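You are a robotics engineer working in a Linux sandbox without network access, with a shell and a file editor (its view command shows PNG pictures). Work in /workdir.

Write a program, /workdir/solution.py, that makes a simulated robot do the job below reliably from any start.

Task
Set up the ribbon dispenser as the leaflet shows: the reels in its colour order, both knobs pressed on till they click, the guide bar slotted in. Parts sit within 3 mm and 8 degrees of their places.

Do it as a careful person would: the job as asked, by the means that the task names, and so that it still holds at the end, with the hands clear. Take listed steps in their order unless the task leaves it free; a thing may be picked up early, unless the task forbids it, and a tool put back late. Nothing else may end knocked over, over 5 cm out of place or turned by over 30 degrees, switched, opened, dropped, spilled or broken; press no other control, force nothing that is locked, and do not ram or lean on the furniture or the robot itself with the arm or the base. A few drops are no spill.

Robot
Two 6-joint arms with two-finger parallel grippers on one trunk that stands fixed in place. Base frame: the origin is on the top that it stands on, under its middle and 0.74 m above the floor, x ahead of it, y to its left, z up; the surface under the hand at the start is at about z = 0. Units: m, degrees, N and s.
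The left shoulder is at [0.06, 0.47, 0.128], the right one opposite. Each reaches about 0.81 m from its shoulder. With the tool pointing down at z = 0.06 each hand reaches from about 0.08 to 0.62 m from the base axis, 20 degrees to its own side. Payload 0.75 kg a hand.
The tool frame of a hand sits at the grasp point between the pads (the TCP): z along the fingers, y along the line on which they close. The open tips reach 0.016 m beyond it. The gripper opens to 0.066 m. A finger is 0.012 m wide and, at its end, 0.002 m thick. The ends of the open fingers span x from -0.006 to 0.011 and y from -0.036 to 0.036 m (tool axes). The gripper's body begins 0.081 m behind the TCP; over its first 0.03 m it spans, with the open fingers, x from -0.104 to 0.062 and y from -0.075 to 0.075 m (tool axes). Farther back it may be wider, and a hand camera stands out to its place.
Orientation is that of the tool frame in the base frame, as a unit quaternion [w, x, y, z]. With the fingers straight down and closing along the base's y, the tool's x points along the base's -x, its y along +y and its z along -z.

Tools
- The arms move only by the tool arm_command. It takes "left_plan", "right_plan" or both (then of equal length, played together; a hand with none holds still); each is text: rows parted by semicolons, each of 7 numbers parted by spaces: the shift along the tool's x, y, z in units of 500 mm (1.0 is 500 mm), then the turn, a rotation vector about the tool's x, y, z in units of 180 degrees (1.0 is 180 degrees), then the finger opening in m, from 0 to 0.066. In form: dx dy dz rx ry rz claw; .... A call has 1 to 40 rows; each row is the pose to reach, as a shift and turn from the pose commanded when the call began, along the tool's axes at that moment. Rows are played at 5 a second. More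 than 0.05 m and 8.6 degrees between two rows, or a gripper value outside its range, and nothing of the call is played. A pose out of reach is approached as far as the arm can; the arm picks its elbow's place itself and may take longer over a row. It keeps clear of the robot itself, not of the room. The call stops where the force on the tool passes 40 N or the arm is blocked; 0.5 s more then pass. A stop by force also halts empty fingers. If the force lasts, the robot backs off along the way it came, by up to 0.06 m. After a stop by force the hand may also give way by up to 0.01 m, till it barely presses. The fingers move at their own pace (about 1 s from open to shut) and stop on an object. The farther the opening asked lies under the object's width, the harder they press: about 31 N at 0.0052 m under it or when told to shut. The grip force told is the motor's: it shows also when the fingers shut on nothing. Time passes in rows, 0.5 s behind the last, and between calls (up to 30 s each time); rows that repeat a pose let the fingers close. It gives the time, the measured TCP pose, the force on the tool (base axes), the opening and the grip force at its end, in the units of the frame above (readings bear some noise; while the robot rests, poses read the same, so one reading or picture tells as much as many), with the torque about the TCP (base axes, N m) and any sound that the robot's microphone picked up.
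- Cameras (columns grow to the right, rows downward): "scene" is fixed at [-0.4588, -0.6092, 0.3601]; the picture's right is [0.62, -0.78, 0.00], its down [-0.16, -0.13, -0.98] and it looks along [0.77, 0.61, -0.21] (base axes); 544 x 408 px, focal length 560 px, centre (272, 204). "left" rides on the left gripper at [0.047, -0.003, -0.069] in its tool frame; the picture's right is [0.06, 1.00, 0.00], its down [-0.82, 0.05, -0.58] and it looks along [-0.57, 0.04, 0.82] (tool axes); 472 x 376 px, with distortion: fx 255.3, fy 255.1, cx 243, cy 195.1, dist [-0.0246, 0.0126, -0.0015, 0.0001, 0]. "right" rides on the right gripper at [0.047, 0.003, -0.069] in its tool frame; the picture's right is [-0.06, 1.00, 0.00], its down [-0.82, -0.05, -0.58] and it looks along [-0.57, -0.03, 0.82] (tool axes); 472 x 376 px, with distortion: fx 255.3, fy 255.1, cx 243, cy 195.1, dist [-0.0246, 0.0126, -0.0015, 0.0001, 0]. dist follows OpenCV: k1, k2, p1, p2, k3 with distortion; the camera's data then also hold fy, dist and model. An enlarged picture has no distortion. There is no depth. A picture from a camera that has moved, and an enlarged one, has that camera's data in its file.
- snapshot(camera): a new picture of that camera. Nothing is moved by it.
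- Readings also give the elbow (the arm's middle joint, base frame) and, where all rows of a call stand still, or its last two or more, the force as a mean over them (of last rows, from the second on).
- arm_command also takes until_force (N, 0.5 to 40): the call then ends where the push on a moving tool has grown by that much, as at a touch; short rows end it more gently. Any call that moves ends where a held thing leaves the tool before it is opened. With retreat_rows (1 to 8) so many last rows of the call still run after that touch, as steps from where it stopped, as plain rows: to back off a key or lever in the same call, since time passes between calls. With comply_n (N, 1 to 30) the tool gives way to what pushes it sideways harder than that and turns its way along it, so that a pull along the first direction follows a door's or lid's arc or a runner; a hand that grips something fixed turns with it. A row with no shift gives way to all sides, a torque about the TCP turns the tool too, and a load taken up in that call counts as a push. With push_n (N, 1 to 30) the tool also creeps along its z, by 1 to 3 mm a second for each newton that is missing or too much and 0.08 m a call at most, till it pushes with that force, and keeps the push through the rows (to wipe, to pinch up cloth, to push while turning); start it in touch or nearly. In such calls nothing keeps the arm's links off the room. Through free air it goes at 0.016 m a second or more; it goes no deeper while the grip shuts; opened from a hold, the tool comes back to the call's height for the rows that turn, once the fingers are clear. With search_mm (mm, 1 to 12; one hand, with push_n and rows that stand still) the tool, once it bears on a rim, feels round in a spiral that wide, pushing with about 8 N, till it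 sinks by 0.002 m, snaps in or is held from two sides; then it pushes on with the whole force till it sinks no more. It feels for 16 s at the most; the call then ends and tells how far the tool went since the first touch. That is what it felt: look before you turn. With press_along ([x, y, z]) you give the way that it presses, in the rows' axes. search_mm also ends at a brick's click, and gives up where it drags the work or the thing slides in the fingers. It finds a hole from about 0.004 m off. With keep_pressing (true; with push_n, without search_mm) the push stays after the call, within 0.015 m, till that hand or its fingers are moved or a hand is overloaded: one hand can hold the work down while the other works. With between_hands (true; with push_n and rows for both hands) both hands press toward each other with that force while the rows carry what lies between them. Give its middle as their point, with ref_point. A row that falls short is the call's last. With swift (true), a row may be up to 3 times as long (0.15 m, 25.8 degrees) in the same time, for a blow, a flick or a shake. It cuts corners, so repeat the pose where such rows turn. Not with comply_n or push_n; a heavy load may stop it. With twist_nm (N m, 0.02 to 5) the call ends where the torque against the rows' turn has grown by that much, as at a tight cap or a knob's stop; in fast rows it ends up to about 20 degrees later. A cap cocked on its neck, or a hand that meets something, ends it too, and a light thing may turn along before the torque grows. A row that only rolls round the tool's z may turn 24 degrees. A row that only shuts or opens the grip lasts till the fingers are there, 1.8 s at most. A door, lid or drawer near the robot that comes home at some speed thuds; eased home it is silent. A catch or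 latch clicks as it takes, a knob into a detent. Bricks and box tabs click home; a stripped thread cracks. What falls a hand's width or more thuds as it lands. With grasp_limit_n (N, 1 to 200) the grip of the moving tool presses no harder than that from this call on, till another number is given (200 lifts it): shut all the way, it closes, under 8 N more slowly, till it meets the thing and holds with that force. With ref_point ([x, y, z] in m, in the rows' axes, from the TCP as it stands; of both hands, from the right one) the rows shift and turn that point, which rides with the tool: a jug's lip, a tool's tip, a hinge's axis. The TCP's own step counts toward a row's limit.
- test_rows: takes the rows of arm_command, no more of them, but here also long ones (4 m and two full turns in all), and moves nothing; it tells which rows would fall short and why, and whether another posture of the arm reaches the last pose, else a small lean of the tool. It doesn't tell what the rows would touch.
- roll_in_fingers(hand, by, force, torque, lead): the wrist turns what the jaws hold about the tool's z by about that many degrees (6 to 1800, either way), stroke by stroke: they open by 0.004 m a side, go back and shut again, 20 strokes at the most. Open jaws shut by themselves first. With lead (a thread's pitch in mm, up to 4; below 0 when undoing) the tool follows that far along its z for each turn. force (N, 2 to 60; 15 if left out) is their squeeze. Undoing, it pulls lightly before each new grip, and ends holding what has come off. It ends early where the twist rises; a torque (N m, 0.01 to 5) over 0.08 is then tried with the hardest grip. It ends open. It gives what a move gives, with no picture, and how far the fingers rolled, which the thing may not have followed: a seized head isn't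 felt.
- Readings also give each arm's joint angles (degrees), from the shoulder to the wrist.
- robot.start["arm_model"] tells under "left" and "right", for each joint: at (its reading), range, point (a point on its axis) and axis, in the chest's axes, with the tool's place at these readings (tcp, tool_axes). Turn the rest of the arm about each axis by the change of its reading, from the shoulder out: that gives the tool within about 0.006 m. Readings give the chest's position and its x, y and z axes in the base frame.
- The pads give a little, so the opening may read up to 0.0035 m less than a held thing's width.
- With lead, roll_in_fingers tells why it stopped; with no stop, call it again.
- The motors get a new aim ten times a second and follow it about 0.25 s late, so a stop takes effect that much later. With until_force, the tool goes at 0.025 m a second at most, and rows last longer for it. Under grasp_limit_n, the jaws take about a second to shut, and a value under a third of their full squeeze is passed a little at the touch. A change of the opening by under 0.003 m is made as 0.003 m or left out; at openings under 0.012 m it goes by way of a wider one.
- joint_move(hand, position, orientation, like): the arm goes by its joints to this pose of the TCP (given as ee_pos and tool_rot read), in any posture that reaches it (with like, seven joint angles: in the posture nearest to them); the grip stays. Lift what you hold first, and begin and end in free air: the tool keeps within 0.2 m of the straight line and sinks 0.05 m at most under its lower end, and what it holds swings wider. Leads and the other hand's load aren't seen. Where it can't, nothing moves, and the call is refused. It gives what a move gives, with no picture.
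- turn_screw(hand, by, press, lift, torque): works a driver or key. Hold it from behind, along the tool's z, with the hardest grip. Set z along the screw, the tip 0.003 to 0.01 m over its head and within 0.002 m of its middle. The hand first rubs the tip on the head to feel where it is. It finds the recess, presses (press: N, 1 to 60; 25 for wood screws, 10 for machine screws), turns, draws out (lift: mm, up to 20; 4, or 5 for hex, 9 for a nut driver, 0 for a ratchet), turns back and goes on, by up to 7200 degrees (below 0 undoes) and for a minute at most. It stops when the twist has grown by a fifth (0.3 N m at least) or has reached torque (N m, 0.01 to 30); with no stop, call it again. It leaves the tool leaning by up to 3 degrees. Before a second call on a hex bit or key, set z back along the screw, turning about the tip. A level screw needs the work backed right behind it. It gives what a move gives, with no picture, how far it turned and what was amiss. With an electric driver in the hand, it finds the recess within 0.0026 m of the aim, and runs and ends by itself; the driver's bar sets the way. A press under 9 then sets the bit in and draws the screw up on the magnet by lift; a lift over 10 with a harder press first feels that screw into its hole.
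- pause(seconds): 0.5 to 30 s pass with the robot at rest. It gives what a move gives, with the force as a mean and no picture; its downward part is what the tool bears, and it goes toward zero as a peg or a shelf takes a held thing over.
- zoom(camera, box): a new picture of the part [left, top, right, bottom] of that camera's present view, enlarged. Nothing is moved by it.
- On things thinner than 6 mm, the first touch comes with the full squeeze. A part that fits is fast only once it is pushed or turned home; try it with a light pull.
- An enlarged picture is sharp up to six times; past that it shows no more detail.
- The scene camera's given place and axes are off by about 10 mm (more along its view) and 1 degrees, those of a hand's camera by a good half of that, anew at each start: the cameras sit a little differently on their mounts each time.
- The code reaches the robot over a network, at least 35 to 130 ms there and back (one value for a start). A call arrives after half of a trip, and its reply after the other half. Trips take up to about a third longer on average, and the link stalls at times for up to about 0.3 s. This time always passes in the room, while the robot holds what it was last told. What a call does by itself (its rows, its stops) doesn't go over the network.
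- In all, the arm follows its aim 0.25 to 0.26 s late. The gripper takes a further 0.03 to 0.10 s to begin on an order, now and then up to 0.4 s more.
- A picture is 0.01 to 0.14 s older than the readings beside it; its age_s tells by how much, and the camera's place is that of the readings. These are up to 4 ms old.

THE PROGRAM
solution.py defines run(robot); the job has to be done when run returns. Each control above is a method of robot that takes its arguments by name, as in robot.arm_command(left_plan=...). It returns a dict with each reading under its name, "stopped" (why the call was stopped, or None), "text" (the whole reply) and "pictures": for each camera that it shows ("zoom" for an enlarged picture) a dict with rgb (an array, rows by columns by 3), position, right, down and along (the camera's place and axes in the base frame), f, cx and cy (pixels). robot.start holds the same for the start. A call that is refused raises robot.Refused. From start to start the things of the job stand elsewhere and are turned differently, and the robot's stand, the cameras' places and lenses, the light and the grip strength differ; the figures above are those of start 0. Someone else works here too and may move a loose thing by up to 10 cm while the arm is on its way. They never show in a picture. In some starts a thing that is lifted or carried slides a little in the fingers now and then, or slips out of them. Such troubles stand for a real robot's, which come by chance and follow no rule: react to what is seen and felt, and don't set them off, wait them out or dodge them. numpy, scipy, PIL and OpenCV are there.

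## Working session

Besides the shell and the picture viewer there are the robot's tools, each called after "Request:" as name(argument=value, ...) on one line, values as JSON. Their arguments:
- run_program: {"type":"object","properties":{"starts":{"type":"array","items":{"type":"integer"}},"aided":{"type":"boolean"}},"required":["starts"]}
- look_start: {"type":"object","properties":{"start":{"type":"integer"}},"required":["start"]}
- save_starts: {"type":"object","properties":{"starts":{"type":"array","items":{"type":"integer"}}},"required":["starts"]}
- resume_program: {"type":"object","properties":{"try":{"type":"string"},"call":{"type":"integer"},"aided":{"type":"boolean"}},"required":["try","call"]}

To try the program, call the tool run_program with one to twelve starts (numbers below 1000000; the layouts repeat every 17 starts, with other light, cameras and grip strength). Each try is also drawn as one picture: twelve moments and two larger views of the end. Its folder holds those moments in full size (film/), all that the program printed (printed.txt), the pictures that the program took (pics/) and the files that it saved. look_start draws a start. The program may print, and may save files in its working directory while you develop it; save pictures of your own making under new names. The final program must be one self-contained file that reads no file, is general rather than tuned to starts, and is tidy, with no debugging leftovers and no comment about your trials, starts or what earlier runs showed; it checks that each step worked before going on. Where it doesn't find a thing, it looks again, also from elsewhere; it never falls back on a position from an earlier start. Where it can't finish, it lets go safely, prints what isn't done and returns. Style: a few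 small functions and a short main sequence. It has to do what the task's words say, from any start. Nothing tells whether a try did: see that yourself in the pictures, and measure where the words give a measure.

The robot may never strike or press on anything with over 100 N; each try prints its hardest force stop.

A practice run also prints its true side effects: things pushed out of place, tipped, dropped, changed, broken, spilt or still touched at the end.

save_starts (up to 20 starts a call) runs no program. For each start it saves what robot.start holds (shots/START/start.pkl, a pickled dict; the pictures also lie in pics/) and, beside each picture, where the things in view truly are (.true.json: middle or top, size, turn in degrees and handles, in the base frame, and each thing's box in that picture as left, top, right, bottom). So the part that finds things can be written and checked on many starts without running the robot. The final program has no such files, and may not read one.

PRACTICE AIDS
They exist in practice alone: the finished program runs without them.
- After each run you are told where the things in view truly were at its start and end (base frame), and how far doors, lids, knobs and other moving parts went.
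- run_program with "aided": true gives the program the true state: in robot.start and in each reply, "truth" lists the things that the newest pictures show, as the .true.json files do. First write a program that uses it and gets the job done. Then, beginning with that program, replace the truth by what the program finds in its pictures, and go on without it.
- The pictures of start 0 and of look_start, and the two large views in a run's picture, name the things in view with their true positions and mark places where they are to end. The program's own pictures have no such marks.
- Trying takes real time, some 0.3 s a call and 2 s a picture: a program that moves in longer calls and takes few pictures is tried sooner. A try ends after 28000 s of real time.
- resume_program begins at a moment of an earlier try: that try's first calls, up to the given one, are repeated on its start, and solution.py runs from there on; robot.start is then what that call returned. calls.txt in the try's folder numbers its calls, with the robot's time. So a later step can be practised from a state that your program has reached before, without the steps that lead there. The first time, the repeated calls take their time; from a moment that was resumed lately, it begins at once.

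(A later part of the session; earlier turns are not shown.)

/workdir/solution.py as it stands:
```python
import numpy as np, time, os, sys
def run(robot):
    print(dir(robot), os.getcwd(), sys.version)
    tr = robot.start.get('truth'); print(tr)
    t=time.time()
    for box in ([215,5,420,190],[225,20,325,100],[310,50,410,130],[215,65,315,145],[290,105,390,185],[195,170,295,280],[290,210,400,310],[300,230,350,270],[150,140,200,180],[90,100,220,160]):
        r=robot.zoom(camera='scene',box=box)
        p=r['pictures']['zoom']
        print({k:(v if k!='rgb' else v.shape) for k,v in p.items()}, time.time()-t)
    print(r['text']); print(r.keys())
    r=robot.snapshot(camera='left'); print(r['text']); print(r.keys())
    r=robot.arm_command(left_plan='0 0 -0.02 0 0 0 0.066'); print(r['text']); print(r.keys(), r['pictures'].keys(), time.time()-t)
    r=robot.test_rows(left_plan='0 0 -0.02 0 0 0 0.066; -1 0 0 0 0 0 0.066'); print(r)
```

```bash
cd /workdir; ls -R runs/003_start5; cut -c1-700 runs/003_start5/printed.txt; cat runs/003_start5/calls.txt
```

```text
runs/003_start5:
calls.txt
film
film.png
pics
printed.txt
solution.py

runs/003_start5/film:
00_0s.png
01_0s.png
02_0s.png
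03_0s.png
04_0s.png
05_0s.png
06_3s.png
07_3s.png
08_3s.png
09_3s.png
10_3s.png
11_3s.png

runs/003_start5/pics:
000_left.json
000_left.png
000_right.json
000_right.png
000_scene.json
000_scene.png
001_zoom.json
001_zoom.png
002_zoom.json
002_zoom.png
003_zoom.json
003_zoom.png
004_zoom.json
004_zoom.png
005_zoom.json
005_zoom.png
006_zoom.json
006_zoom.png
007_zoom.json
007_zoom.png
008_zoom.json
008_zoom.png
009_zoom.json
009_zoom.png
010_zoom.json
010_zoom.png
011_left.json
011_left.png
['Refused', '__class__', '__copy__', '__deepcopy__', '__delattr__', '__dict__', '__dir__', '__doc__', '__eq__', '__firstlineno__', '__format__', '__ge__', '__getattr__', '__getattribute__', '__getstate__', '__gt__', '__hash__', '__init__', '__init_subclass__', '__le__', '__lt__', '__module__', '__ne__', '__new__', '__reduce__', '__reduce_ex__', '__repr__', '__setattr__', '__sizeof__', '__static_attributes__', '__str__', '__subclasshook__', '__weakref__', '_answer', '_n', 'start'] /workdir/runs/003_start5 3.13.15 (main, Aug  5 2026, 12:25:43) [GCC 15.3.0]
[{'name': 'dispenser stand', 'centre': [0.253, -0.005, 0.051], 'size': [0.224, 0.116, 0.102], 'yaw': 26.0, 'tilt': 0, 'foot_top_z': [0.0, 0.102]}, {'name': 'ribbon reel', 'centre': [0.383, 0.297, 0.044], 'size': [0.022, 0.054, 0.054], 'yaw': 27.0, 'tilt': 0, 'foot_top_z': [0.017, 0.071]}, {'name': 'ribbon reel', 'centre': [0.4, -0.285, 0.042], 'size': [0.022, 0.054, 0.054], 'yaw': -1.0, 'tilt': 0, 'foot_top_z': [0.015, 0.069]}, {'name': 'ribbon reel', 'centre': [0.295, 0.395, 0.042], 'size': [0.022, 0.054, 0.054], 'yaw': -124.0, 'tilt': 0, 'foot_top_z': [0.015, 0.069]}, {'name': 'ribbon reel', 'centre': [0.349, -0.401, 0.042], 'size': [0.022, 0.054, 0.054], 'yaw': 88.0, 'tilt': 6, 'foot_top_
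{'position': array([-0.0234, -0.2201,  1.0394]), 'right': array([ 0.4823, -0.876 ,  0.    ]), 'down': array([-0.8138, -0.448 , -0.3701]), 'along': array([ 0.3242,  0.1785, -0.929 ]), 'f': 986.2, 'cx': 171.7, 'cy': 438.9, 'age_s': 0.025, 'rgb': (408, 544, 3)} 0.34973907470703125
{'position': array([-0.0234, -0.2201,  1.0394]), 'right': array([ 0.4823, -0.876 ,  0.    ]), 'down': array([-0.8138, -0.448 , -0.3701]), 'along': array([ 0.3242,  0.1785, -0.929 ]), 'f': 2280.6, 'cx': 256.7, 'cy': 938.4, 'age_s': 0.028, 'rgb': (408, 544, 3)} 0.6549990177154541
{'position': array([-0.0234, -0.2201,  1.0394]), 'right': array([ 0.4823, -0.876 ,  0.    ]), 'down': array([-0.8138, -0.448 , -0.3701]), 'along': array([ 0.3242,  0.1785, -0.929 ]), 'f': 2280.6, 'cx': -176.8, 'cy': 785.4, 'age_s': 0.045, 'rgb': (408, 544, 3)} 0.9456160068511963
{'position': array([-0.0234, -0.2201,  1.0394]), 'right': array([ 0.4823, -0.876 ,  0.    ]), 'down': array([-0.8138, -0.448 , -0.3701]), 'along': array([ 0.3242,  0.1785, -0.929 ]), 'f': 2280.6, 'cx': 307.7, 'cy': 708.9, 'age_s': 0.038, 'rgb': (408, 544, 3)} 1.2405824661254883
{'position': array([-0.0234, -0.2201,  1.0394]), 'right': array([ 0.4823, -0.876 ,  0.    ]), 'down': array([-0.8138, -0.448 , -0.3701]), 'along': array([ 0.3242,  0.1785, -0.929 ]), 'f': 2280.6, 'cx': -74.8, 'cy': 504.9, 'age_s': 0.045, 'rgb': (408, 544, 3)} 1.5177233219146729
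{'position': array([-0.0234, -0.2201,  1.0394]), 'right': array([ 0.4823, -0.876 ,  0.    ]), 'down': array([-0.8138, -0.448 , -0.3701]), 'along': array([ 0.3242,  0.1785, -0.929 ]), 'f': 1658.6, 'cx': 372.1, 'cy': 126.1, 'age_s': 0.031, 'rgb': (408, 544, 3)} 1.7802412509918213
{'position': array([-0.0234, -0.2201,  1.0394]), 'right': array([ 0.4823, -0.876 ,  0.    ]), 'down': array([-0.8138, -0.448 , -0.3701]), 'along': array([ 0.3242,  0.1785, -0.929 ]), 'f': 1824.5, 'cx': -25.8, 'cy': -24.5, 'age_s': 0.038, 'rgb': (408, 544, 3)} 2.0604658126831055
{'position': array([-0.0234, -0.2201,  1.0394]), 'right': array([ 0.4823, -0.876 ,  0.    ]), 'down': array([-0.8138, -0.448 , -0.3701]), 'along': array([ 0.3242,  0.1785, -0.929 ]), 'f': 4561.2, 'cx': -268.6, 'cy': -265.2, 'age_s': 0.031, 'rgb': (408, 544, 3)} 2.3449745178222656
{'position': array([-0.0234, -0.2201,  1.0394]), 'right': array([ 0.4823, -0.876 ,  0.    ]), 'down': array([-0.8138, -0.448 , -0.3701]), 'along': array([ 0.3242,  0.1785, -0.929 ]), 'f': 4561.2, 'cx': 1261.4, 'cy': 652.8, 'age_s': 0.018, 'rgb': (408, 544, 3)} 2.605722188949585
{'position': array([-0.0234, -0.2201,  1.0394]), 'right': array([ 0.4823, -0.876 ,  0.    ]), 'down': array([-0.8138, -0.448 , -0.3701]), 'along': array([ 0.3242,  0.1785, -0.929 ]), 'f': 1871.2, 'cx': 761.6, 'cy': 513.7, 'age_s': 0.034, 'rgb': (408, 544, 3)} 2.8861801624298096
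4.18 times; it has an f, cx and cy of its own
dict_keys(['stopped', 'text', '4.18 times; it has an f, cx and cy of its own', 'truth', 'pictures'])
taken
dict_keys(['stopped', 'text', 'taken', 'truth', 'pictures'])
time_s: 2.4
left_ee_pos: [0.3939, 0.4714, 0.2705]
left_tool_rot: [-0.013, 0.0, 1.0, -0.001]
left_force: [-5.9, -0.2, -6.2]
left_moment: [-0.05, -0.09, -0.04]
left_gripper_width: 0.0659
left_gripper_force: 0.0
left_joint angles: [-0.3, -3.4, 0.0, 85.9, 0.1, 99.0, -0.3]
left_elbow: [0.102, 0.4701, 0.4309]
right_ee_pos: [0.3108, -0.3871, 0.272]
right_tool_rot: [-0.009, -0.001, 1.0, -0.002]
right_force: [-0.1, -0.2, -1.3]
right_moment: [-0.05, -0.04, -0.05]
right_gripper_width: 0.0659
right_gripper_force: 0.0
right_joint angles: [18.2, -16.8, 0.0, 99.3, 0.1, 98.6, 18.1]
right_elbow: [0.032, -0.4791, 0.432]
left joints allow a turn about the tool's z of: [170.0, -170.0]
chest position: [0.0002, 0.0001, 0.1281]
chest axes: [[1.0, 0.0, 0.0], [0.0, 1.0, 0.0], [0.0, 0.0, 1.0]]
dict_keys(['stopped', 'text', 'time_s', 'left_ee_pos', 'left_tool_rot', 'left_force', 'left_moment', 'left_gripper_width', 'left_gripper_force', 'left_joint angles', 'left_elbow', 'right_ee_pos', 'right_tool_rot', 'right_force', 'right_moment', 'right_gripper_width', 'right_gripper_force', 'right_joint angles', 'right_elbow', "left joints allow a turn about the tool's z of", 'chest position', 'chest axes', 'truth', 'pictures']) dict_keys([]) 3.726579189300537
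{'stopped': None, 'text': 'left hand would fall short: row 2 (row 2: joint 5 at its end (1 is at the shoulder); short by 0.346 m and 0.0 degrees; no clear posture reaches the last pose from here)', 'left hand would fall short': 'row 2 (row 2: joint 5 at its end (1 is at the shoulder); short by 0.346 m and 0.0 degrees; no clear posture reaches the last pose from here)', 'truth': [{'name': 'dispenser stand', 'centre': [0.253, -0.005, 0.051], 'size': [0.224, 0.116, 0.102], 'yaw': 26.0, 'tilt': 0, 'foot_top_z': [0.0, 0.102]}, {'name': 'ribbon reel', 'centre': [0.383, 0.297, 0.044], 'size': [0.022, 0.054, 0.054], 'yaw': 27.0, 'tilt': 0, 'foot_top_z': [0.017, 0.071]}, {'name': 'ribbon reel', 'cent
1 0.1 s zoom
2 0.3 s zoom
3 0.4 s zoom
4 0.6 s zoom
5 0.7 s zoom
6 0.8 s zoom
7 1.0 s zoom
8 1.1 s zoom
9 1.3 s zoom
10 1.4 s zoom
11 1.6 s snapshot
12 2.4 s arm_command
13 2.5 s test_rows
```

View /workdir/runs/003_start5/film.png

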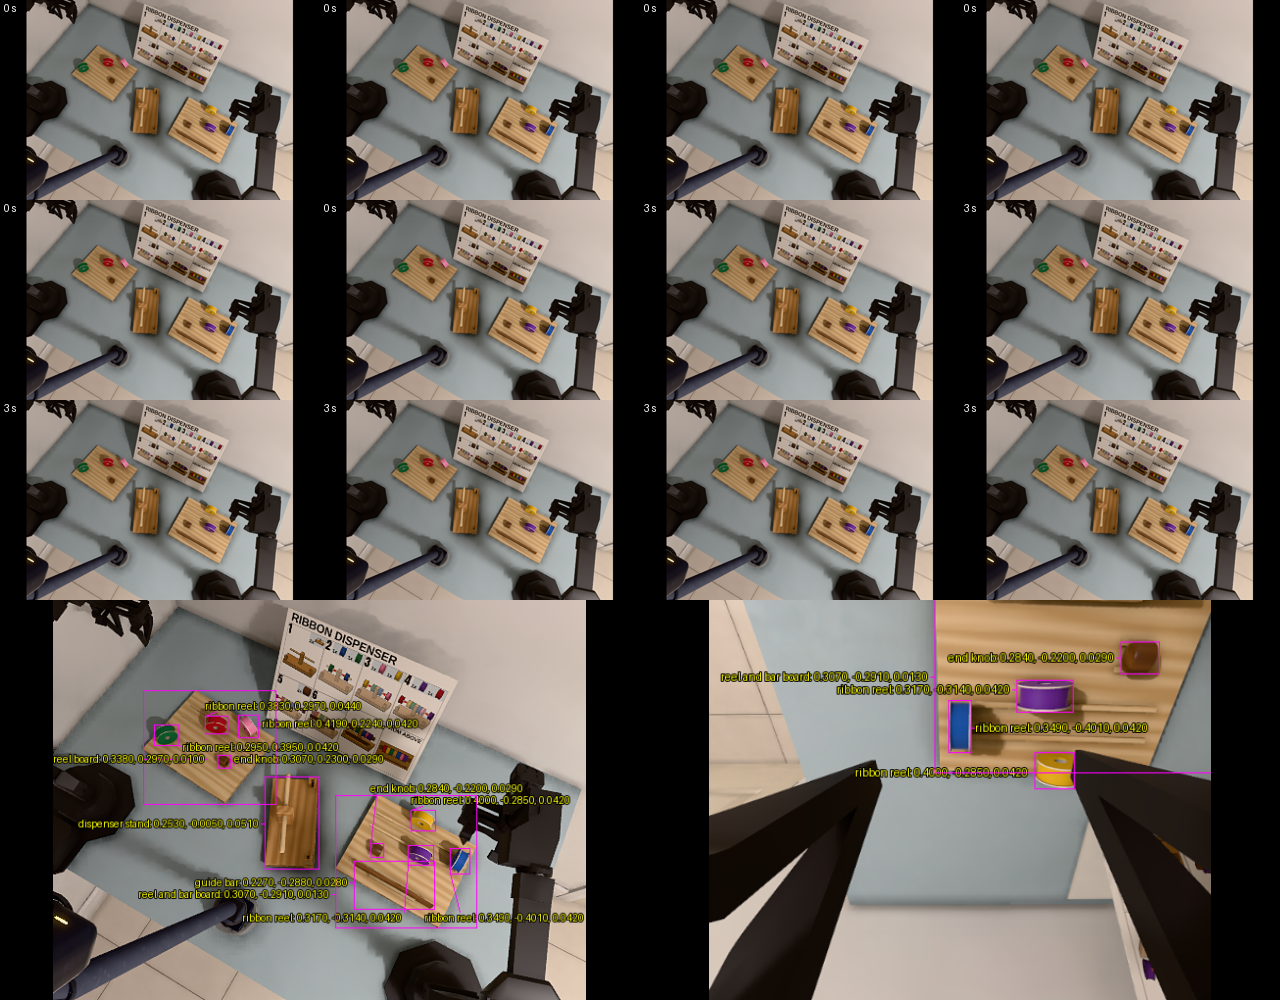

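```bash
cd /workdir; cat > mont.py <<'E'
#!/usr/bin/env python3
import sys, numpy as np, cv2, os
# usage: mont.py out cols scale files...
out, cols, sc = sys.argv[1], int(sys.argv[2]), float(sys.argv[3])
fs = sys.argv[4:]
ims=[cv2.imread(f) for f in fs]
ims=[cv2.resize(i,None,fx=sc,fy=sc,interpolation=cv2.INTER_AREA if sc<1 else cv2.INTER_CUBIC) for i in ims]
H=max(i.shape[0] for i in ims); W=max(i.shape[1] for i in ims)
rows=(len(ims)+cols-1)//cols
M=np.zeros((rows*H,cols*W,3),np.uint8)
for k,(i,f) in enumerate(zip(ims,fs)):
    r,c=divmod(k,cols)
    M[r*H:r*H+i.shape[0],c*W:c*W+i.shape[1]]=i
    cv2.putText(M,os.path.basename(f)[:-4],(c*W+3,r*H+H-6),0,0.45,(0,255,255),1)
cv2.imwrite(out,M)
E
chmod +x mont.py; ./mont.py v/a.png 3 1.2 runs/003_start5/pics/00[1-9]_zoom.png
```

```text
(no output)
```

View /workdir/v/a.png

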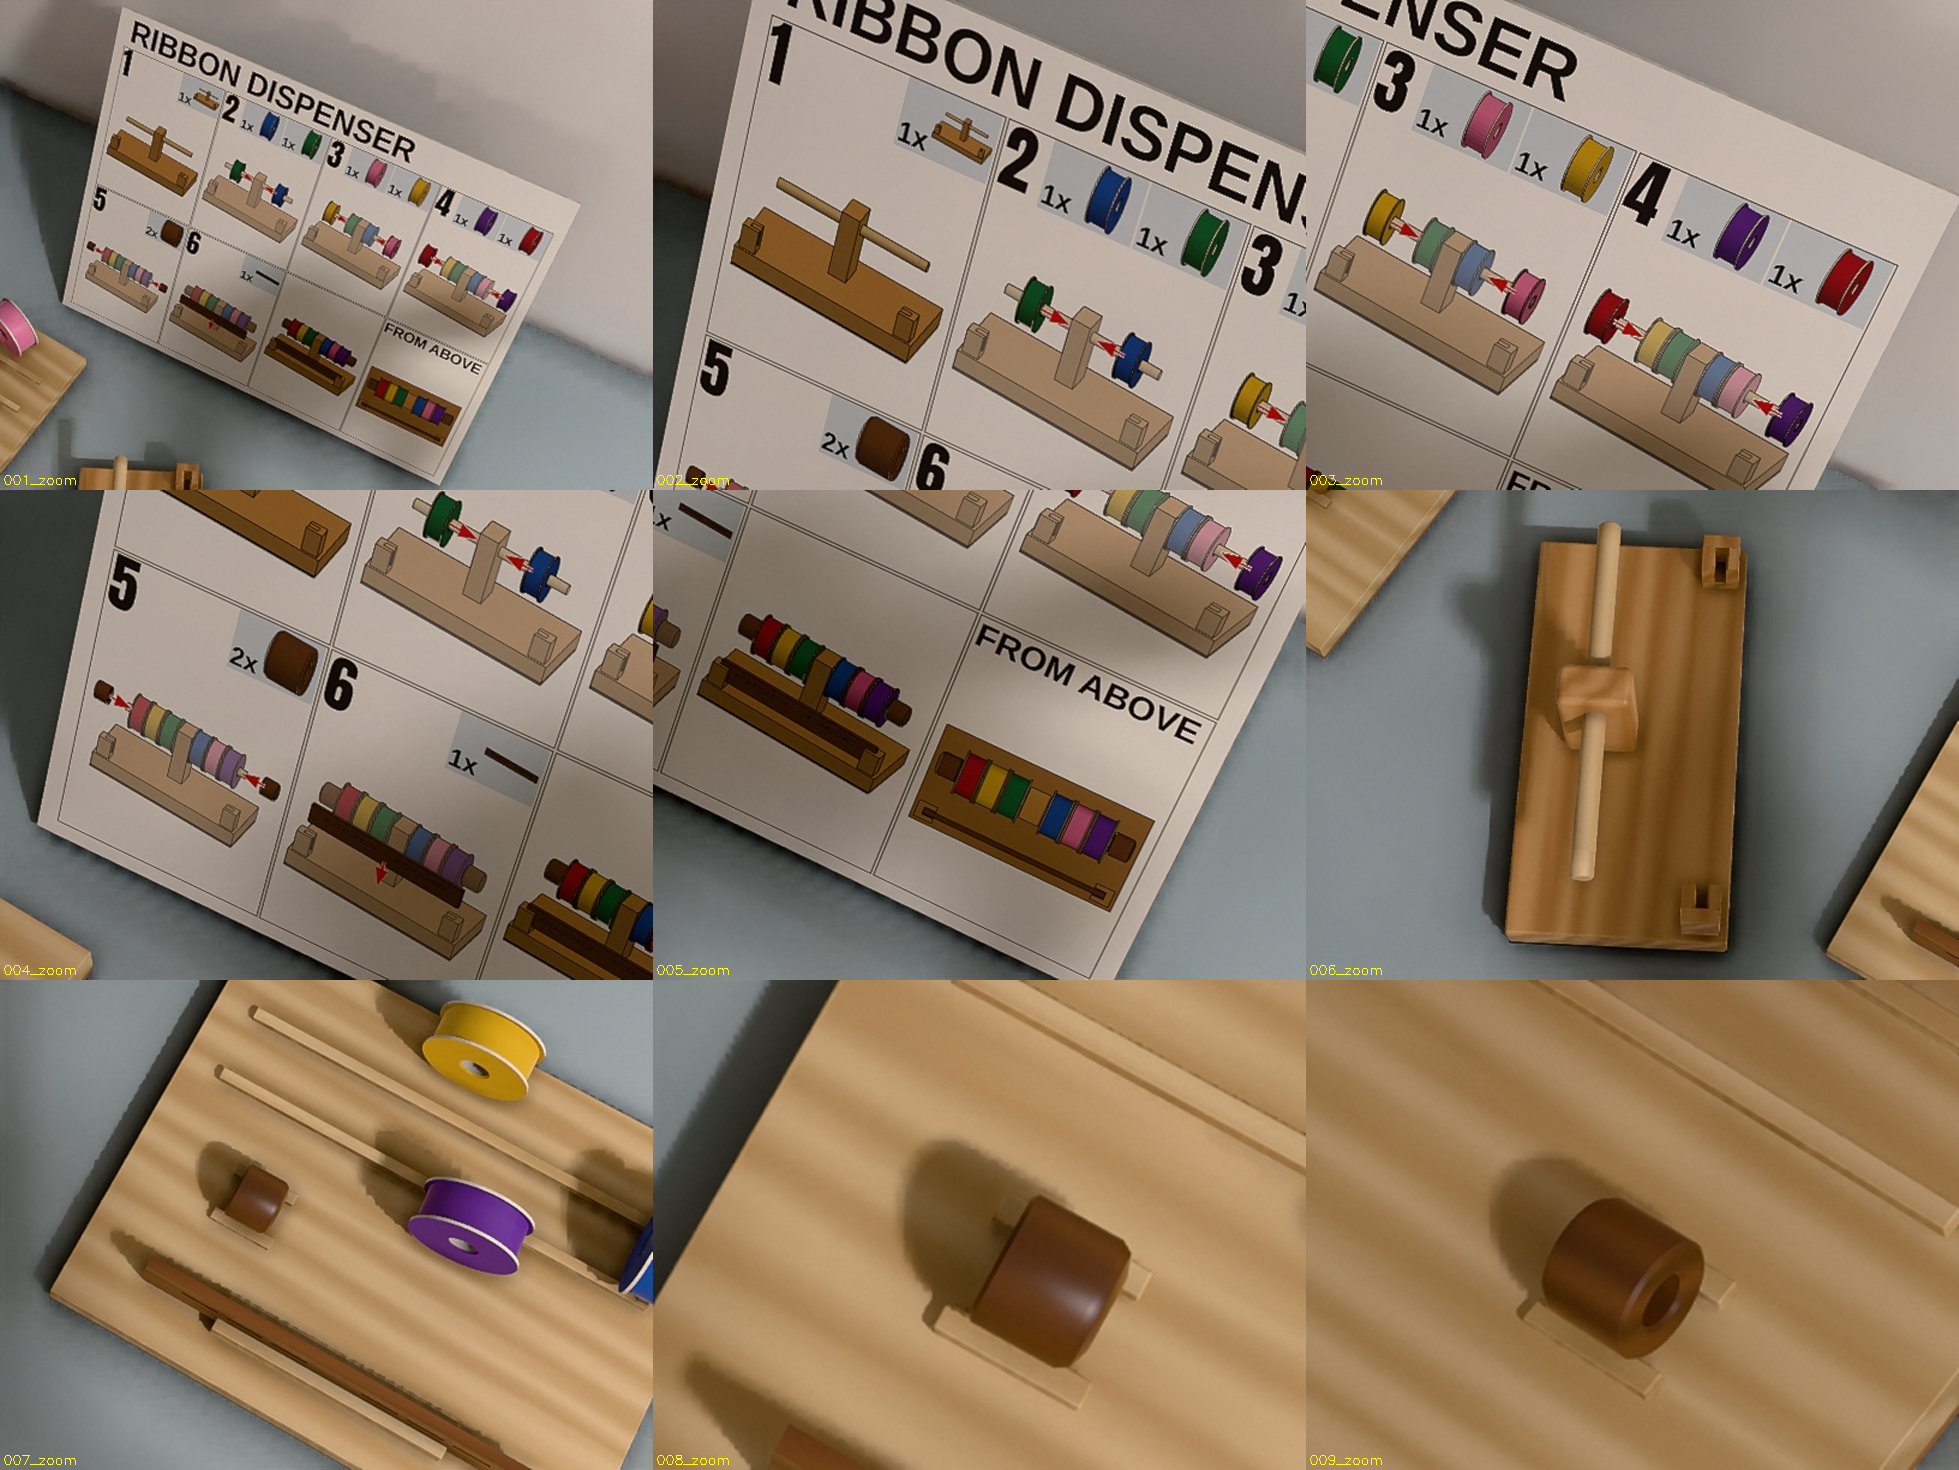

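```bash
cd /workdir; df -h . | tail -1; mkdir -p src; cat > src/xbase.py <<'E'
import numpy as np, time, pickle, cv2
from scipy.spatial.transform import Rotation as Rot
np.set_printoptions(precision=4, suppress=True, linewidth=150)

class Rec:
    def __init__(s, robot):
        s.r = robot; s.start = robot.start; s.Refused = robot.Refused; s.f = open('log.pkl', 'wb'); s.last = robot.start
        pickle.dump(('start', {}, robot.start), s.f)
    def note(s, k, v):
        pickle.dump(('note', k, v), s.f); s.f.flush()
    def __getattr__(s, name):
        def call(**kw):
            t = time.time()
            r = getattr(s.r, name)(**kw)
            r['wall'] = time.time() - t
            if 'left_ee_pos' in r: s.last = r
            pickle.dump((name, kw, r), s.f); s.f.flush()
            return r
        return call

def pose(p, R):
    T = np.eye(4); T[:3, :3] = R; T[:3, 3] = p; return T
def rv(axis, deg):
    a = np.array(axis, float); return Rot.from_rotvec(a / np.linalg.norm(a) * np.radians(deg)).as_matrix()
DOWN = np.diag([-1., 1, -1])
def down(yaw=0, pitch=0, roll=0):
    return rv([0, 0, 1], yaw) @ DOWN @ rv([0, 1, 0], pitch) @ rv([1, 0, 0], roll)

class Arm:
    def __init__(s, robot, side):
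        s.r, s.side = robot, side; s.claw = 0.066; s.cmd = s.read()
    def read(s):
        r = s.r.last
        return pose(r[s.side + '_ee_pos'], Rot.from_quat(r[s.side + '_tool_rot'], scalar_first=True).as_matrix())
    def get(s, k): return np.array(s.r.last[s.side + '_' + k])
    def jmove(s, T):
        r = s.r.joint_move(hand=s.side, position=[float(v) for v in T[:3, 3]], orientation=[float(v) for v in Rot.from_matrix(T[:3, :3]).as_quat(scalar_first=True)])
        s.cmd = T.copy(); s.r.note('cmd', (s.side, s.cmd)); return r
    def rows(s, Ts, step=0.04):
        out = []; A = s.cmd
        for T in Ts:
            w = Rot.from_matrix(A[:3, :3].T @ T[:3, :3]).as_rotvec()
            n = max(1, int(np.ceil(max(np.linalg.norm(T[:3, 3] - A[:3, 3]) / step, np.degrees(np.linalg.norm(w)) / 8))))
            for i in range(1, n + 1):
                out.append(pose(A[:3, 3] + (T[:3, 3] - A[:3, 3]) * i / n, A[:3, :3] @ Rot.from_rotvec(w * i / n).as_matrix()))
            A = T
        return out
    def text(s, Ts):
        L = []
        for T in Ts:
            D = np.linalg.inv(s.cmd) @ T
            L.append(' '.join('%.6f' % v for v in [*(D[:3, 3] / 0.5), *(Rot.from_matrix(D[:3, :3]).as_rotvec() / np.pi), s.claw]))
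        return '; '.join(L)
    def go(s, *Ts, step=0.04, **kw):
        R = s.rows(Ts, step)
        for i in range(0, len(R), 20):
            r = s.r.arm_command(**{s.side + '_plan': s.text(R[i:i + 20])}, **kw)
            s.cmd = R[i:i + 20][-1]; s.r.note('cmd', (s.side, s.cmd))
            if r['stopped']: print('STOP', r['stopped']); break
        return r
    def by(s, d, **kw):
        T = s.cmd.copy(); T[:3, 3] += d; return s.go(T, **kw)
    def show(s, tag=''):
        M = s.read()
        print(tag, s.side, 't=%.1f' % s.r.last['time_s'], 'cmd', s.cmd[:3, 3], 'err mm', np.round((M[:3, 3] - s.cmd[:3, 3]) * 1000, 1),
              'deg', np.round(np.degrees(Rot.from_matrix(M[:3, :3] @ s.cmd[:3, :3].T).as_rotvec()), 1), 'F', s.get('force'), 'w', s.get('gripper_width'))
E
cat > src/e1.py <<'E'
def run(robot):
    robot = Rec(robot)
    L, R = Arm(robot, 'left'), Arm(robot, 'right')
    print(R.jmove(pose([0.3, -0.4, 0.25], down()))['text']); R.show()
    L.jmove(pose([0.3, 0.2, 0.22], down())); L.show()
    for d in ([0,0.2,0],[0,-0.2,0],[0.15,0.15,0],[-0.15,-0.15,0],[0,0,0.1],[0,0,-0.1]):
        L.by(d); L.show(str(d))
    c = np.array([0.293, 0.051, 0.0])
    L.go(pose(c + [0, 0, 0.16], down(0, 25))); L.show(); robot.snapshot(camera='left')
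    for ax in range(3):
        for sg in [1]*8+[-1]*8:
            d = np.zeros(3); d[ax] = sg*0.001; L.by(d); L.show('step %d %d'%(ax,sg)); robot.snapshot(camera='left')
    for yaw in (0, -45, -90, -135, 180-360+5, 45, 90):
        for pitch in (25, 0):
            L.go(pose(c + [-0.01, 0.02, 0.16], down(yaw, pitch))); L.show('%d %d' % (yaw, pitch)); robot.snapshot(camera='left')
        if yaw < -170: L.go(pose(c + [-0.01, 0.02, 0.16], down(-60, 0)))
    L.go(pose([0.15, 0.2, 0.16], down(0, 0)))
    for w in (0.066, 0.054, 0.04, 0.028, 0.015, 0.006, 0.0):
        L.claw = w; L.go(L.cmd); L.show('claw'); robot.snapshot(camera='left')
    robot.zoom(camera='left', box=[190, 110, 290, 190])
    robot.snapshot(camera='scene')
    robot.zoom(camera='scene', box=[20, 20, 240, 200])
    L.claw=0.066
    for yaw in (40, -50):
        L.go(pose([0.2, -0.05, 0.2], down(yaw, 0))); L.show()
        robot.snapshot(camera='scene')
        robot.zoom(camera='scene', box=[140, 20, 360, 200])
        robot.zoom(camera='scene', box=[200, 120, 300, 200])
E
cat src/xbase.py src/e1.py > solution.py
```

```text
/dev/vda        252G  1.4G   80G   2% /
```

Request:
run_program(starts=[0], aided=true)

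```text
start 0: the program ran to its end; ended at 101 s after 161 calls; force stops 0; side effects: none; picture: runs/004_start0/film.png
truly, at the start (base frame, m): dispenser stand middle [0.293, 0.051, 0.051], turned -88.0 degrees; ribbon reel middle [0.375, 0.477, 0.042], turned 132.0 degrees; ribbon reel middle [0.377, -0.143, 0.042], turned -49.0 degrees; ribbon reel middle [0.237, 0.474, 0.042], turned -138.0 degrees; ribbon reel middle [0.3, -0.414, 0.011], turned 129.0 degrees; ribbon reel middle [0.329, 0.387, 0.043], turned -107.0 degrees; ribbon reel middle [0.358, -0.264, 0.042], turned 176.0 degrees; guide bar middle [0.184, -0.219, 0.028], turned -95.0 degrees; end knob middle [0.257, 0.294, 0.029], turned -2.0 degrees; end knob middle [0.245, -0.154, 0.029], turned 175.0 degrees; ribbon dispenser leaflet middle [0.519, 0.061, 0.133], turned -91.0 degrees; reel and bar board middle [0.263, -0.226, 0.013], turned -95.0 degrees; reel board middle [0.284, 0.363, 0.01], turned -93.0 degrees
truly, at the end (base frame, m): dispenser stand middle [0.293, 0.051, 0.051], turned -88.0 degrees; ribbon reel middle [0.375, 0.477, 0.042], turned 132.0 degrees; ribbon reel middle [0.377, -0.143, 0.042], turned -49.0 degrees; ribbon reel middle [0.237, 0.474, 0.042], turned -138.0 degrees; ribbon reel middle [0.3, -0.414, 0.011], turned 129.0 degrees; ribbon reel middle [0.329, 0.387, 0.043], turned -107.0 degrees; ribbon reel middle [0.358, -0.264, 0.042], turned 176.0 degrees; guide bar middle [0.184, -0.219, 0.028], turned -95.0 degrees; end knob middle [0.257, 0.294, 0.029], turned -2.0 degrees; end knob middle [0.245, -0.154, 0.029], turned 175.0 degrees; reel and bar board middle [0.263, -0.226, 0.013], turned -95.0 degrees; ribbon dispenser leaflet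 middle [0.519, 0.061, 0.133], turned -91.0 degrees; reel board middle [0.284, 0.363, 0.01], turned -93.0 degrees
.3   1.9] w 0.066
0 0 left t=58.5 cmd [0.283 0.071 0.16 ] err mm [  1.2   0.3 -14.7] deg [ 1.5  1.3 -0.3] F [  6.4 -10.5   1.2] w 0.066
-45 25 left t=60.6 cmd [0.283 0.071 0.16 ] err mm [-1.8  1.7 -7.7] deg [1.3 0.3 0.5] F [-10.1  15.3  -3.6] w 0.066
-45 0 left t=62.1 cmd [0.283 0.071 0.16 ] err mm [  1.3   0.  -13.6] deg [ 1.7  1.1 -0.2] F [  6.9 -11.2   0.7] w 0.066
-90 25 left t=64.2 cmd [0.283 0.071 0.16 ] err mm [ 0.9  3.2 -7.5] deg [1.1 0.6 0.6] F [-7.1 15.3 -4.4] w 0.066
-90 0 left t=65.7 cmd [0.283 0.071 0.16 ] err mm [ -0.2  -1.2 -13.8] deg [1.9 0.8 0.3] F [  6.5 -12.7   1.8] w 0.066
-135 25 left t=67.8 cmd [0.283 0.071 0.16 ] err mm [ 0.   1.5 -5.7] deg [0.5 0.6 0.8] F [-0.9  3.2  0.9] w 0.066
-135 0 left t=69.3 cmd [0.283 0.071 0.16 ] err mm [ -0.2   0.2 -14.5] deg [1.9 0.8 0.2] F [  6.  -12.2   1.9] w 0.066
-175 25 left t=71.2 cmd [0.283 0.071 0.16 ] err mm [  0.7   0.2 -13.5] deg [1.5 0.9 0.9] F [  4.5 -11.8  -0.6] w 0.066
-175 0 left t=72.6 cmd [0.283 0.071 0.16 ] err mm [-1.   3.  -8.5] deg [1.3 0.2 0.2] F [-7.   8.8 -2.7] w 0.066
45 25 left t=79.7 cmd [0.283 0.071 0.16 ] err mm [ -1.3  -0.9 -14.6] deg [ 1.4  1.  -1. ] F [  8.3 -10.9   0. ] w 0.066
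45 0 left t=81.3 cmd [0.283 0.071 0.16 ] err mm [-0.6  3.3 -8.5] deg [ 0.9  0.9 -0.1] F [-5.3 11.  -2.8] w 0.066
90 25 left t=83.3 cmd [0.283 0.071 0.16 ] err mm [ -1.5   0.4 -12.9] deg [ 1.8  0.8 -0.9] F [ 5.8 -8.5  0.2] w 0.066
90 0 left t=84.8 cmd [0.283 0.071 0.16 ] err mm [-0.4  4.1 -8.5] deg [ 0.8  0.6 -0.2] F [-5.   9.9 -2.3] w 0.066
claw left t=88.7 cmd [0.15 0.2  0.16] err mm [ 1.9  0.1 -5.2] deg [1.3 0.5 0.7] F [ 2.4 -7.4  0.9] w 0.066
claw left t=89.8 cmd [0.15 0.2  0.16] err mm [ 2.   0.2 -4.5] deg [0.9 0.3 0.6] F [ 2.1 -7.3  1.4] w 0.054
claw left t=90.8 cmd [0.15 0.2  0.16] err mm [ 1.8  0.2 -4.6] deg [0.9 0.3 0.6] F [ 2.3 -6.3  1.5] w 0.0401
claw left t=91.9 cmd [0.15 0.2  0.16] err mm [ 1.7  0.4 -4.6] deg [0.9 0.5 0.5] F [ 2.8 -6.5  0.7] w 0.0281
claw left t=93.0 cmd [0.15 0.2  0.16] err mm [ 1.6  0.5 -4.7] deg [0.9 0.5 0.3] F [ 2.8 -6.7  0.2] w 0.0149
claw left t=94.0 cmd [0.15 0.2  0.16] err mm [ 1.5  0.6 -4.7] deg [0.9 0.5 0.2] F [ 2.7 -6.9  0.3] w 0.006
claw left t=95.1 cmd [0.15 0.2  0.16] err mm [ 1.1  1.3 -5. ] deg [1.1 0.3 0.3] F [ 2.2 -3.1 -1. ] w 0.0
 left t=97.6 cmd [ 0.2  -0.05  0.2 ] err mm [  1.8   1.7 -13.1] deg [ 1.5  0.4 -0.1] F [-4.4 16.1 -5.1] w 0.066
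 left t=100.8 cmd [ 0.2  -0.05  0.2 ] err mm [  2.5  -0.9 -19.8] deg [2.1 0.5 0.7] F [  3.4 -11.   -0.1] w 0.066
```

```bash
cd /workdir; sed -n '18,80p' runs/004_start0/printed.txt | cut -c1-130; ./mont.py v/a.png 4 0.9 runs/004_start0/pics/0{50,51,52,54,64,67,70,71,72,73,75,76,78,79}_*.png
```

```text
chest position: [0.0, 0.0002, 0.128]
chest axes: [[1.0, 0.0, 0.0], [0.0, 1.0, 0.0], [0.0, 0.0, 1.0]]
 right t=1.3 cmd [ 0.3  -0.4   0.25] err mm [ 1.4  2.1 -3.8] deg [-0.5  1.   0.2] F [6.4 2.9 3.9] w 0.066
 left t=2.9 cmd [0.3  0.2  0.22] err mm [ 0.1 -2.6 -8.7] deg [1.1 1.  0.1] F [ 5.9 -8.6  2.2] w 0.066
[0, 0.2, 0] left t=4.5 cmd [0.3  0.4  0.22] err mm [ 2.1 -2.1 -3.5] deg [0.2 0.9 0.3] F [ 6.3 -2.8  2. ] w 0.066
[0, -0.2, 0] left t=6.1 cmd [0.3  0.2  0.22] err mm [-3.7  3.8 -7.2] deg [ 1.   0.8 -0.1] F [-4.8  6.4 -3.6] w 0.066
[0.15, 0.15, 0] left t=8.1 cmd [0.45 0.35 0.22] err mm [-2.9 -2.6 -8.3] deg [0.5 1.3 0.3] F [-9.5  2.9 -4.6] w 0.066
[-0.15, -0.15, 0] left t=9.9 cmd [0.3  0.2  0.22] err mm [  3.7  -0.9 -10.9] deg [ 1.1  1.1 -0.1] F [ 6.3 -6.2  3.1] w 0.066
[0, 0, 0.1] left t=11.1 cmd [0.3  0.2  0.32] err mm [ 1.3  1.3 -8.7] deg [ 0.9  0.8 -0.1] F [-6.6  7.2 -7.6] w 0.066
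[0, 0, -0.1] left t=12.3 cmd [0.3  0.2  0.22] err mm [ 2.6  0.  -8.3] deg [1.1 1.1 0. ] F [ 6.9 -6.9  2.4] w 0.066
 left t=14.1 cmd [0.293 0.051 0.16 ] err mm [ 2.9  4.6 -9.5] deg [ 1.   0.4 -0.1] F [-9.5 12.9 -3.6] w 0.066
step 0 1 left t=14.9 cmd [0.294 0.051 0.16 ] err mm [ 2.4  3.9 -9.4] deg [ 1.2  0.5 -0. ] F [-10.2  13.8  -2.7] w 0.066
step 0 1 left t=15.8 cmd [0.295 0.051 0.16 ] err mm [ 1.9  3.3 -9.2] deg [ 1.2  0.5 -0. ] F [-9.3 13.6 -4.1] w 0.066
step 0 1 left t=16.7 cmd [0.296 0.051 0.16 ] err mm [ 0.9  3.2 -9.1] deg [ 1.2  0.5 -0. ] F [-8.7 12.  -2.9] w 0.066
step 0 1 left t=17.5 cmd [0.297 0.051 0.16 ] err mm [ 0.3  2.8 -8.8] deg [ 1.1  0.5 -0.1] F [-9.6 13.1 -3.5] w 0.066
step 0 1 left t=18.4 cmd [0.298 0.051 0.16 ] err mm [-0.4  2.7 -8.7] deg [ 1.1  0.5 -0.1] F [-4.9  7.6 -0.5] w 0.066
step 0 1 left t=19.3 cmd [0.299 0.051 0.16 ] err mm [-1.4  2.3 -9.6] deg [ 1.1  0.5 -0.1] F [-10.5  12.9  -4. ] w 0.066
step 0 1 left t=20.2 cmd [0.3   0.051 0.16 ] err mm [-2.2  2.1 -9.4] deg [ 1.1  0.5 -0.1] F [-9.2 13.2 -4.3] w 0.066
step 0 1 left t=21.0 cmd [0.301 0.051 0.16 ] err mm [-1.9  1.4 -9.4] deg [ 1.3  0.5 -0.4] F [-10.8  14.2  -4.8] w 0.066
step 0 -1 left t=21.9 cmd [0.3   0.051 0.16 ] err mm [-0.7  1.2 -9.4] deg [ 1.2  0.5 -0.4] F [-2.2  2.6 -0.3] w 0.066
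step 0 -1 left t=22.8 cmd [0.299 0.051 0.16 ] err mm [ 0.2  0.5 -9.6] deg [ 1.1  0.4 -0.2] F [ 3.7 -4.9  2.6] w 0.066
step 0 -1 left t=23.7 cmd [0.298 0.051 0.16 ] err mm [  1.3   0.4 -10.3] deg [ 1.1  0.4 -0.2] F [ 5.2 -5.8  3. ] w 0.066
step 0 -1 left t=24.7 cmd [0.297 0.051 0.16 ] err mm [  1.9   1.1 -12.2] deg [ 1.3  0.7 -0. ] F [ 6.4 -8.7  2.3] w 0.066
step 0 -1 left t=25.5 cmd [0.296 0.051 0.16 ] err mm [  2.2   1.3 -13.8] deg [ 1.4  0.7 -0.1] F [ 8.6 -9.2  1.9] w 0.066
step 0 -1 left t=26.4 cmd [0.295 0.051 0.16 ] err mm [  2.8   1.3 -14.6] deg [1.5 0.8 0. ] F [ 10.  -11.5   1.7] w 0.066
step 0 -1 left t=27.3 cmd [0.294 0.051 0.16 ] err mm [  3.8   1.4 -15.4] deg [ 1.6  0.8 -0. ] F [ 10.6 -12.2   3.7] w 0.066
step 0 -1 left t=28.2 cmd [0.293 0.051 0.16 ] err mm [  4.2   1.3 -16.8] deg [ 1.8  0.9 -0. ] F [ 10.6 -12.9   1.2] w 0.066
step 1 1 left t=29.0 cmd [0.293 0.052 0.16 ] err mm [  3.3   0.6 -17.6] deg [1.8 1.  0.1] F [ 11.6 -14.2   1.4] w 0.066
step 1 1 left t=29.9 cmd [0.293 0.053 0.16 ] err mm [  2.2   0.7 -18. ] deg [1.9 1.  0.1] F [ 11.5 -14.4   1.5] w 0.066
step 1 1 left t=30.8 cmd [0.293 0.054 0.16 ] err mm [  1.9   0.3 -17.3] deg [1.9 1.  0.1] F [ 11.7 -15.    1.1] w 0.066
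step 1 1 left t=31.6 cmd [0.293 0.055 0.16 ] err mm [  1.4   0.1 -17.3] deg [2.  1.1 0.1] F [ 11.7 -15.4   2. ] w 0.066
step 1 1 left t=32.5 cmd [0.293 0.056 0.16 ] err mm [  0.6  -0.3 -17.7] deg [2.  1.1 0.1] F [ 11.1 -15.2   2.2] w 0.066
step 1 1 left t=33.4 cmd [0.293 0.057 0.16 ] err mm [ -0.1  -0.3 -17.5] deg [ 1.9  1.2 -0.1] F [ 10.7 -13.8   1.7] w 0.066
step 1 1 left t=34.3 cmd [0.293 0.058 0.16 ] err mm [ -0.2  -1.  -17.6] deg [ 1.9  1.2 -0.1] F [ 11.2 -14.6   1.2] w 0.066
step 1 1 left t=35.2 cmd [0.293 0.059 0.16 ] err mm [ -1.1  -1.2 -16.8] deg [ 1.9  1.2 -0.1] F [ 10.7 -15.2   1. ] w 0.066
step 1 -1 left t=36.0 cmd [0.293 0.058 0.16 ] err mm [ -1.1  -0.1 -16.7] deg [ 1.9  1.2 -0.1] F [ 5.5 -8.6 -0.8] w 0.066
step 1 -1 left t=36.9 cmd [0.293 0.057 0.16 ] err mm [ -1.2   1.3 -16.5] deg [ 2.   1.2 -0.1] F [-1.6  2.2 -3.5] w 0.066
step 1 -1 left t=37.8 cmd [0.293 0.056 0.16 ] err mm [ -1.2   2.2 -16.3] deg [ 1.9  1.2 -0.1] F [-3.9  4.7 -4. ] w 0.066
step 1 -1 left t=38.6 cmd [0.293 0.055 0.16 ] err mm [  0.1   2.4 -13.4] deg [ 1.5  0.9 -0.1] F [-5.6  8.3 -4. ] w 0.066
step 1 -1 left t=39.5 cmd [0.293 0.054 0.16 ] err mm [  0.2   2.9 -12.4] deg [1.4 0.8 0. ] F [-7.  10.  -3.8] w 0.066
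step 1 -1 left t=40.4 cmd [0.293 0.053 0.16 ] err mm [  0.7   3.4 -11. ] deg [ 1.3  0.8 -0. ] F [-7.3 11.6 -4. ] w 0.066
step 1 -1 left t=41.2 cmd [0.293 0.052 0.16 ] err mm [ 1.   3.7 -9.3] deg [1.2 0.5 0.1] F [-9.8 13.1 -4.2] w 0.066
step 1 -1 left t=42.1 cmd [0.293 0.051 0.16 ] err mm [ 1.2  3.6 -9.1] deg [1.2 0.5 0.1] F [-9.2 14.  -3.9] w 0.066
step 2 1 left t=43.0 cmd [0.293 0.051 0.161] err mm [ 1.2  3.6 -9.2] deg [ 1.2  0.5 -0. ] F [-9.  13.2 -4.1] w 0.066
step 2 1 left t=43.9 cmd [0.293 0.051 0.162] err mm [  1.2   3.5 -10.1] deg [ 1.2  0.5 -0. ] F [-10.   12.6  -3.6] w 0.066
step 2 1 left t=44.7 cmd [0.293 0.051 0.163] err mm [ 1.2  3.6 -9.5] deg [1.2 0.5 0.1] F [-10.   12.8  -4.3] w 0.066
step 2 1 left t=45.6 cmd [0.293 0.051 0.164] err mm [ 1.   4.  -9.7] deg [ 1.3  0.5 -0. ] F [-8.8 12.3 -2.7] w 0.066
step 2 1 left t=46.5 cmd [0.293 0.051 0.165] err mm [ 0.9  3.8 -9.6] deg [ 1.3  0.5 -0. ] F [-9.9 13.4 -3.3] w 0.066
step 2 1 left t=47.4 cmd [0.293 0.051 0.166] err mm [ 0.9  4.1 -9.4] deg [ 1.4  0.7 -0.1] F [-8.9 11.8 -3.7] w 0.066
step 2 1 left t=48.2 cmd [0.293 0.051 0.167] err mm [ 0.7  4.1 -9.6] deg [ 1.4  0.7 -0.1] F [-9.7 11.4 -3.4] w 0.066
step 2 1 left t=49.1 cmd [0.293 0.051 0.168] err mm [ 1.2  3.3 -8.5] deg [ 1.2  0.5 -0. ] F [-10.2  13.3  -4.2] w 0.066
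step 2 -1 left t=50.0 cmd [0.293 0.051 0.167] err mm [ 1.2  3.1 -7.4] deg [ 1.2  0.5 -0. ] F [-7.3 10.2 -2.6] w 0.066
step 2 -1 left t=50.9 cmd [0.293 0.051 0.166] err mm [ 1.5  2.7 -6.5] deg [1.1 0.4 0. ] F [-4.2  7.5 -0.2] w 0.066
step 2 -1 left t=51.7 cmd [0.293 0.051 0.165] err mm [ 1.5  2.2 -6.6] deg [0.9 0.4 0. ] F [-5.   7.9 -1. ] w 0.066
step 2 -1 left t=52.6 cmd [0.293 0.051 0.164] err mm [ 2.2  1.6 -5.6] deg [0.9 0.3 0.2] F [ 1.5 -2.   2.2] w 0.066
step 2 -1 left t=53.5 cmd [0.293 0.051 0.163] err mm [ 2.4  1.1 -5.7] deg [0.9 0.2 0.2] F [ 3.6 -3.2  3.9] w 0.066
step 2 -1 left t=54.4 cmd [0.293 0.051 0.162] err mm [ 2.5  0.9 -5.1] deg [0.8 0.2 0.3] F [ 1.3 -2.5  4.1] w 0.066
step 2 -1 left t=55.2 cmd [0.293 0.051 0.161] err mm [ 1.7  1.2 -7.8] deg [1.  0.4 0.4] F [ 3.5 -4.2  4.7] w 0.066
step 2 -1 left t=56.1 cmd [0.293 0.051 0.16 ] err mm [ 1.7  1.  -7.1] deg [1.  0.4 0.4] F [ 2.4 -4.2  3.8] w 0.066
0 25 left t=57.0 cmd [0.283 0.071 0.16 ] err mm [ -1.1  -2.5 -15.3] deg [ 1.6  1.1 -0. ] F [  8.9 -13.3   1.9] w 0.066
0 0 left t=58.5 cmd [0.283 0.071 0.16 ] err mm [  1.2   0.3 -14.7] deg [ 1.5  1.3 -0.3] F [  6.4 -10.5   1.2] w 0.066
-45 25 left t=60.6 cmd [0.283 0.071 0.16 ] err mm [-1.8  1.7 -7.7] deg [1.3 0.3 0.5] F [-10.1  15.3  -3.6] w 0.066
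-45 0 left t=62.1 cmd [0.283 0.071 0.16 ] err mm [  1.3   0.  -13.6] deg [ 1.7  1.1 -0.2] F [  6.9 -11.2   0.7] w 0.066[ WARN:0@0.009] global loadsave.cpp:275 findDecoder imread_('runs/004_start0/pics/050_*.png'): can't open/read file: check file path/integrity
[ WARN:0@0.015] global loadsave.cpp:275 findDecoder imread_('runs/004_start0/pics/052_*.png'): can't open/read file: check file path/integrity
[ WARN:0@0.015] global loadsave.cpp:275 findDecoder imread_('runs/004_start0/pics/054_*.png'): can't open/read file: check file path/integrity
[ WARN:0@0.020] global loadsave.cpp:275 findDecoder imread_('runs/004_start0/pics/067_*.png'): can't open/read file: check file path/integrity
[ WARN:0@0.025] global loadsave.cpp:275 findDecoder imread_('runs/004_start0/pics/071_*.png'): can't open/read file: check file path/integrity
[ WARN:0@0.025] global loadsave.cpp:275 findDecoder imread_('runs/004_start0/pics/072_*.png'): can't open/read file: check file path/integrity
[ WARN:0@0.035] global loadsave.cpp:275 findDecoder imread_('runs/004_start0/pics/076_*.png'): can't open/read file: check file path/integrity
[ WARN:0@0.035] global loadsave.cpp:275 findDecoder imread_('runs/004_start0/pics/078_*.png'): can't open/read file: check file path/integrity
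Traceback (most recent call last):
  File "/workdir/./mont.py", line 7, in <module>
    ims=[cv2.resize(i,None,fx=sc,fy=sc,interpolation=cv2.INTER_AREA if sc<1 else cv2.INTER_CUBIC) for i in ims]
         ~~~~~~~~~~^^^^^^^^^^^^^^^^^^^^^^^^^^^^^^^^^^^^^^^^^^^^^^^^^^^^^^^^^^^^^^^^^^^^^^^^^^^^^^
cv2.error: OpenCV(4.12.0) /io/opencv/modules/imgproc/src/resize.cpp:4208: error: (-215:Assertion failed) !ssize.empty() in function 'resize'
```

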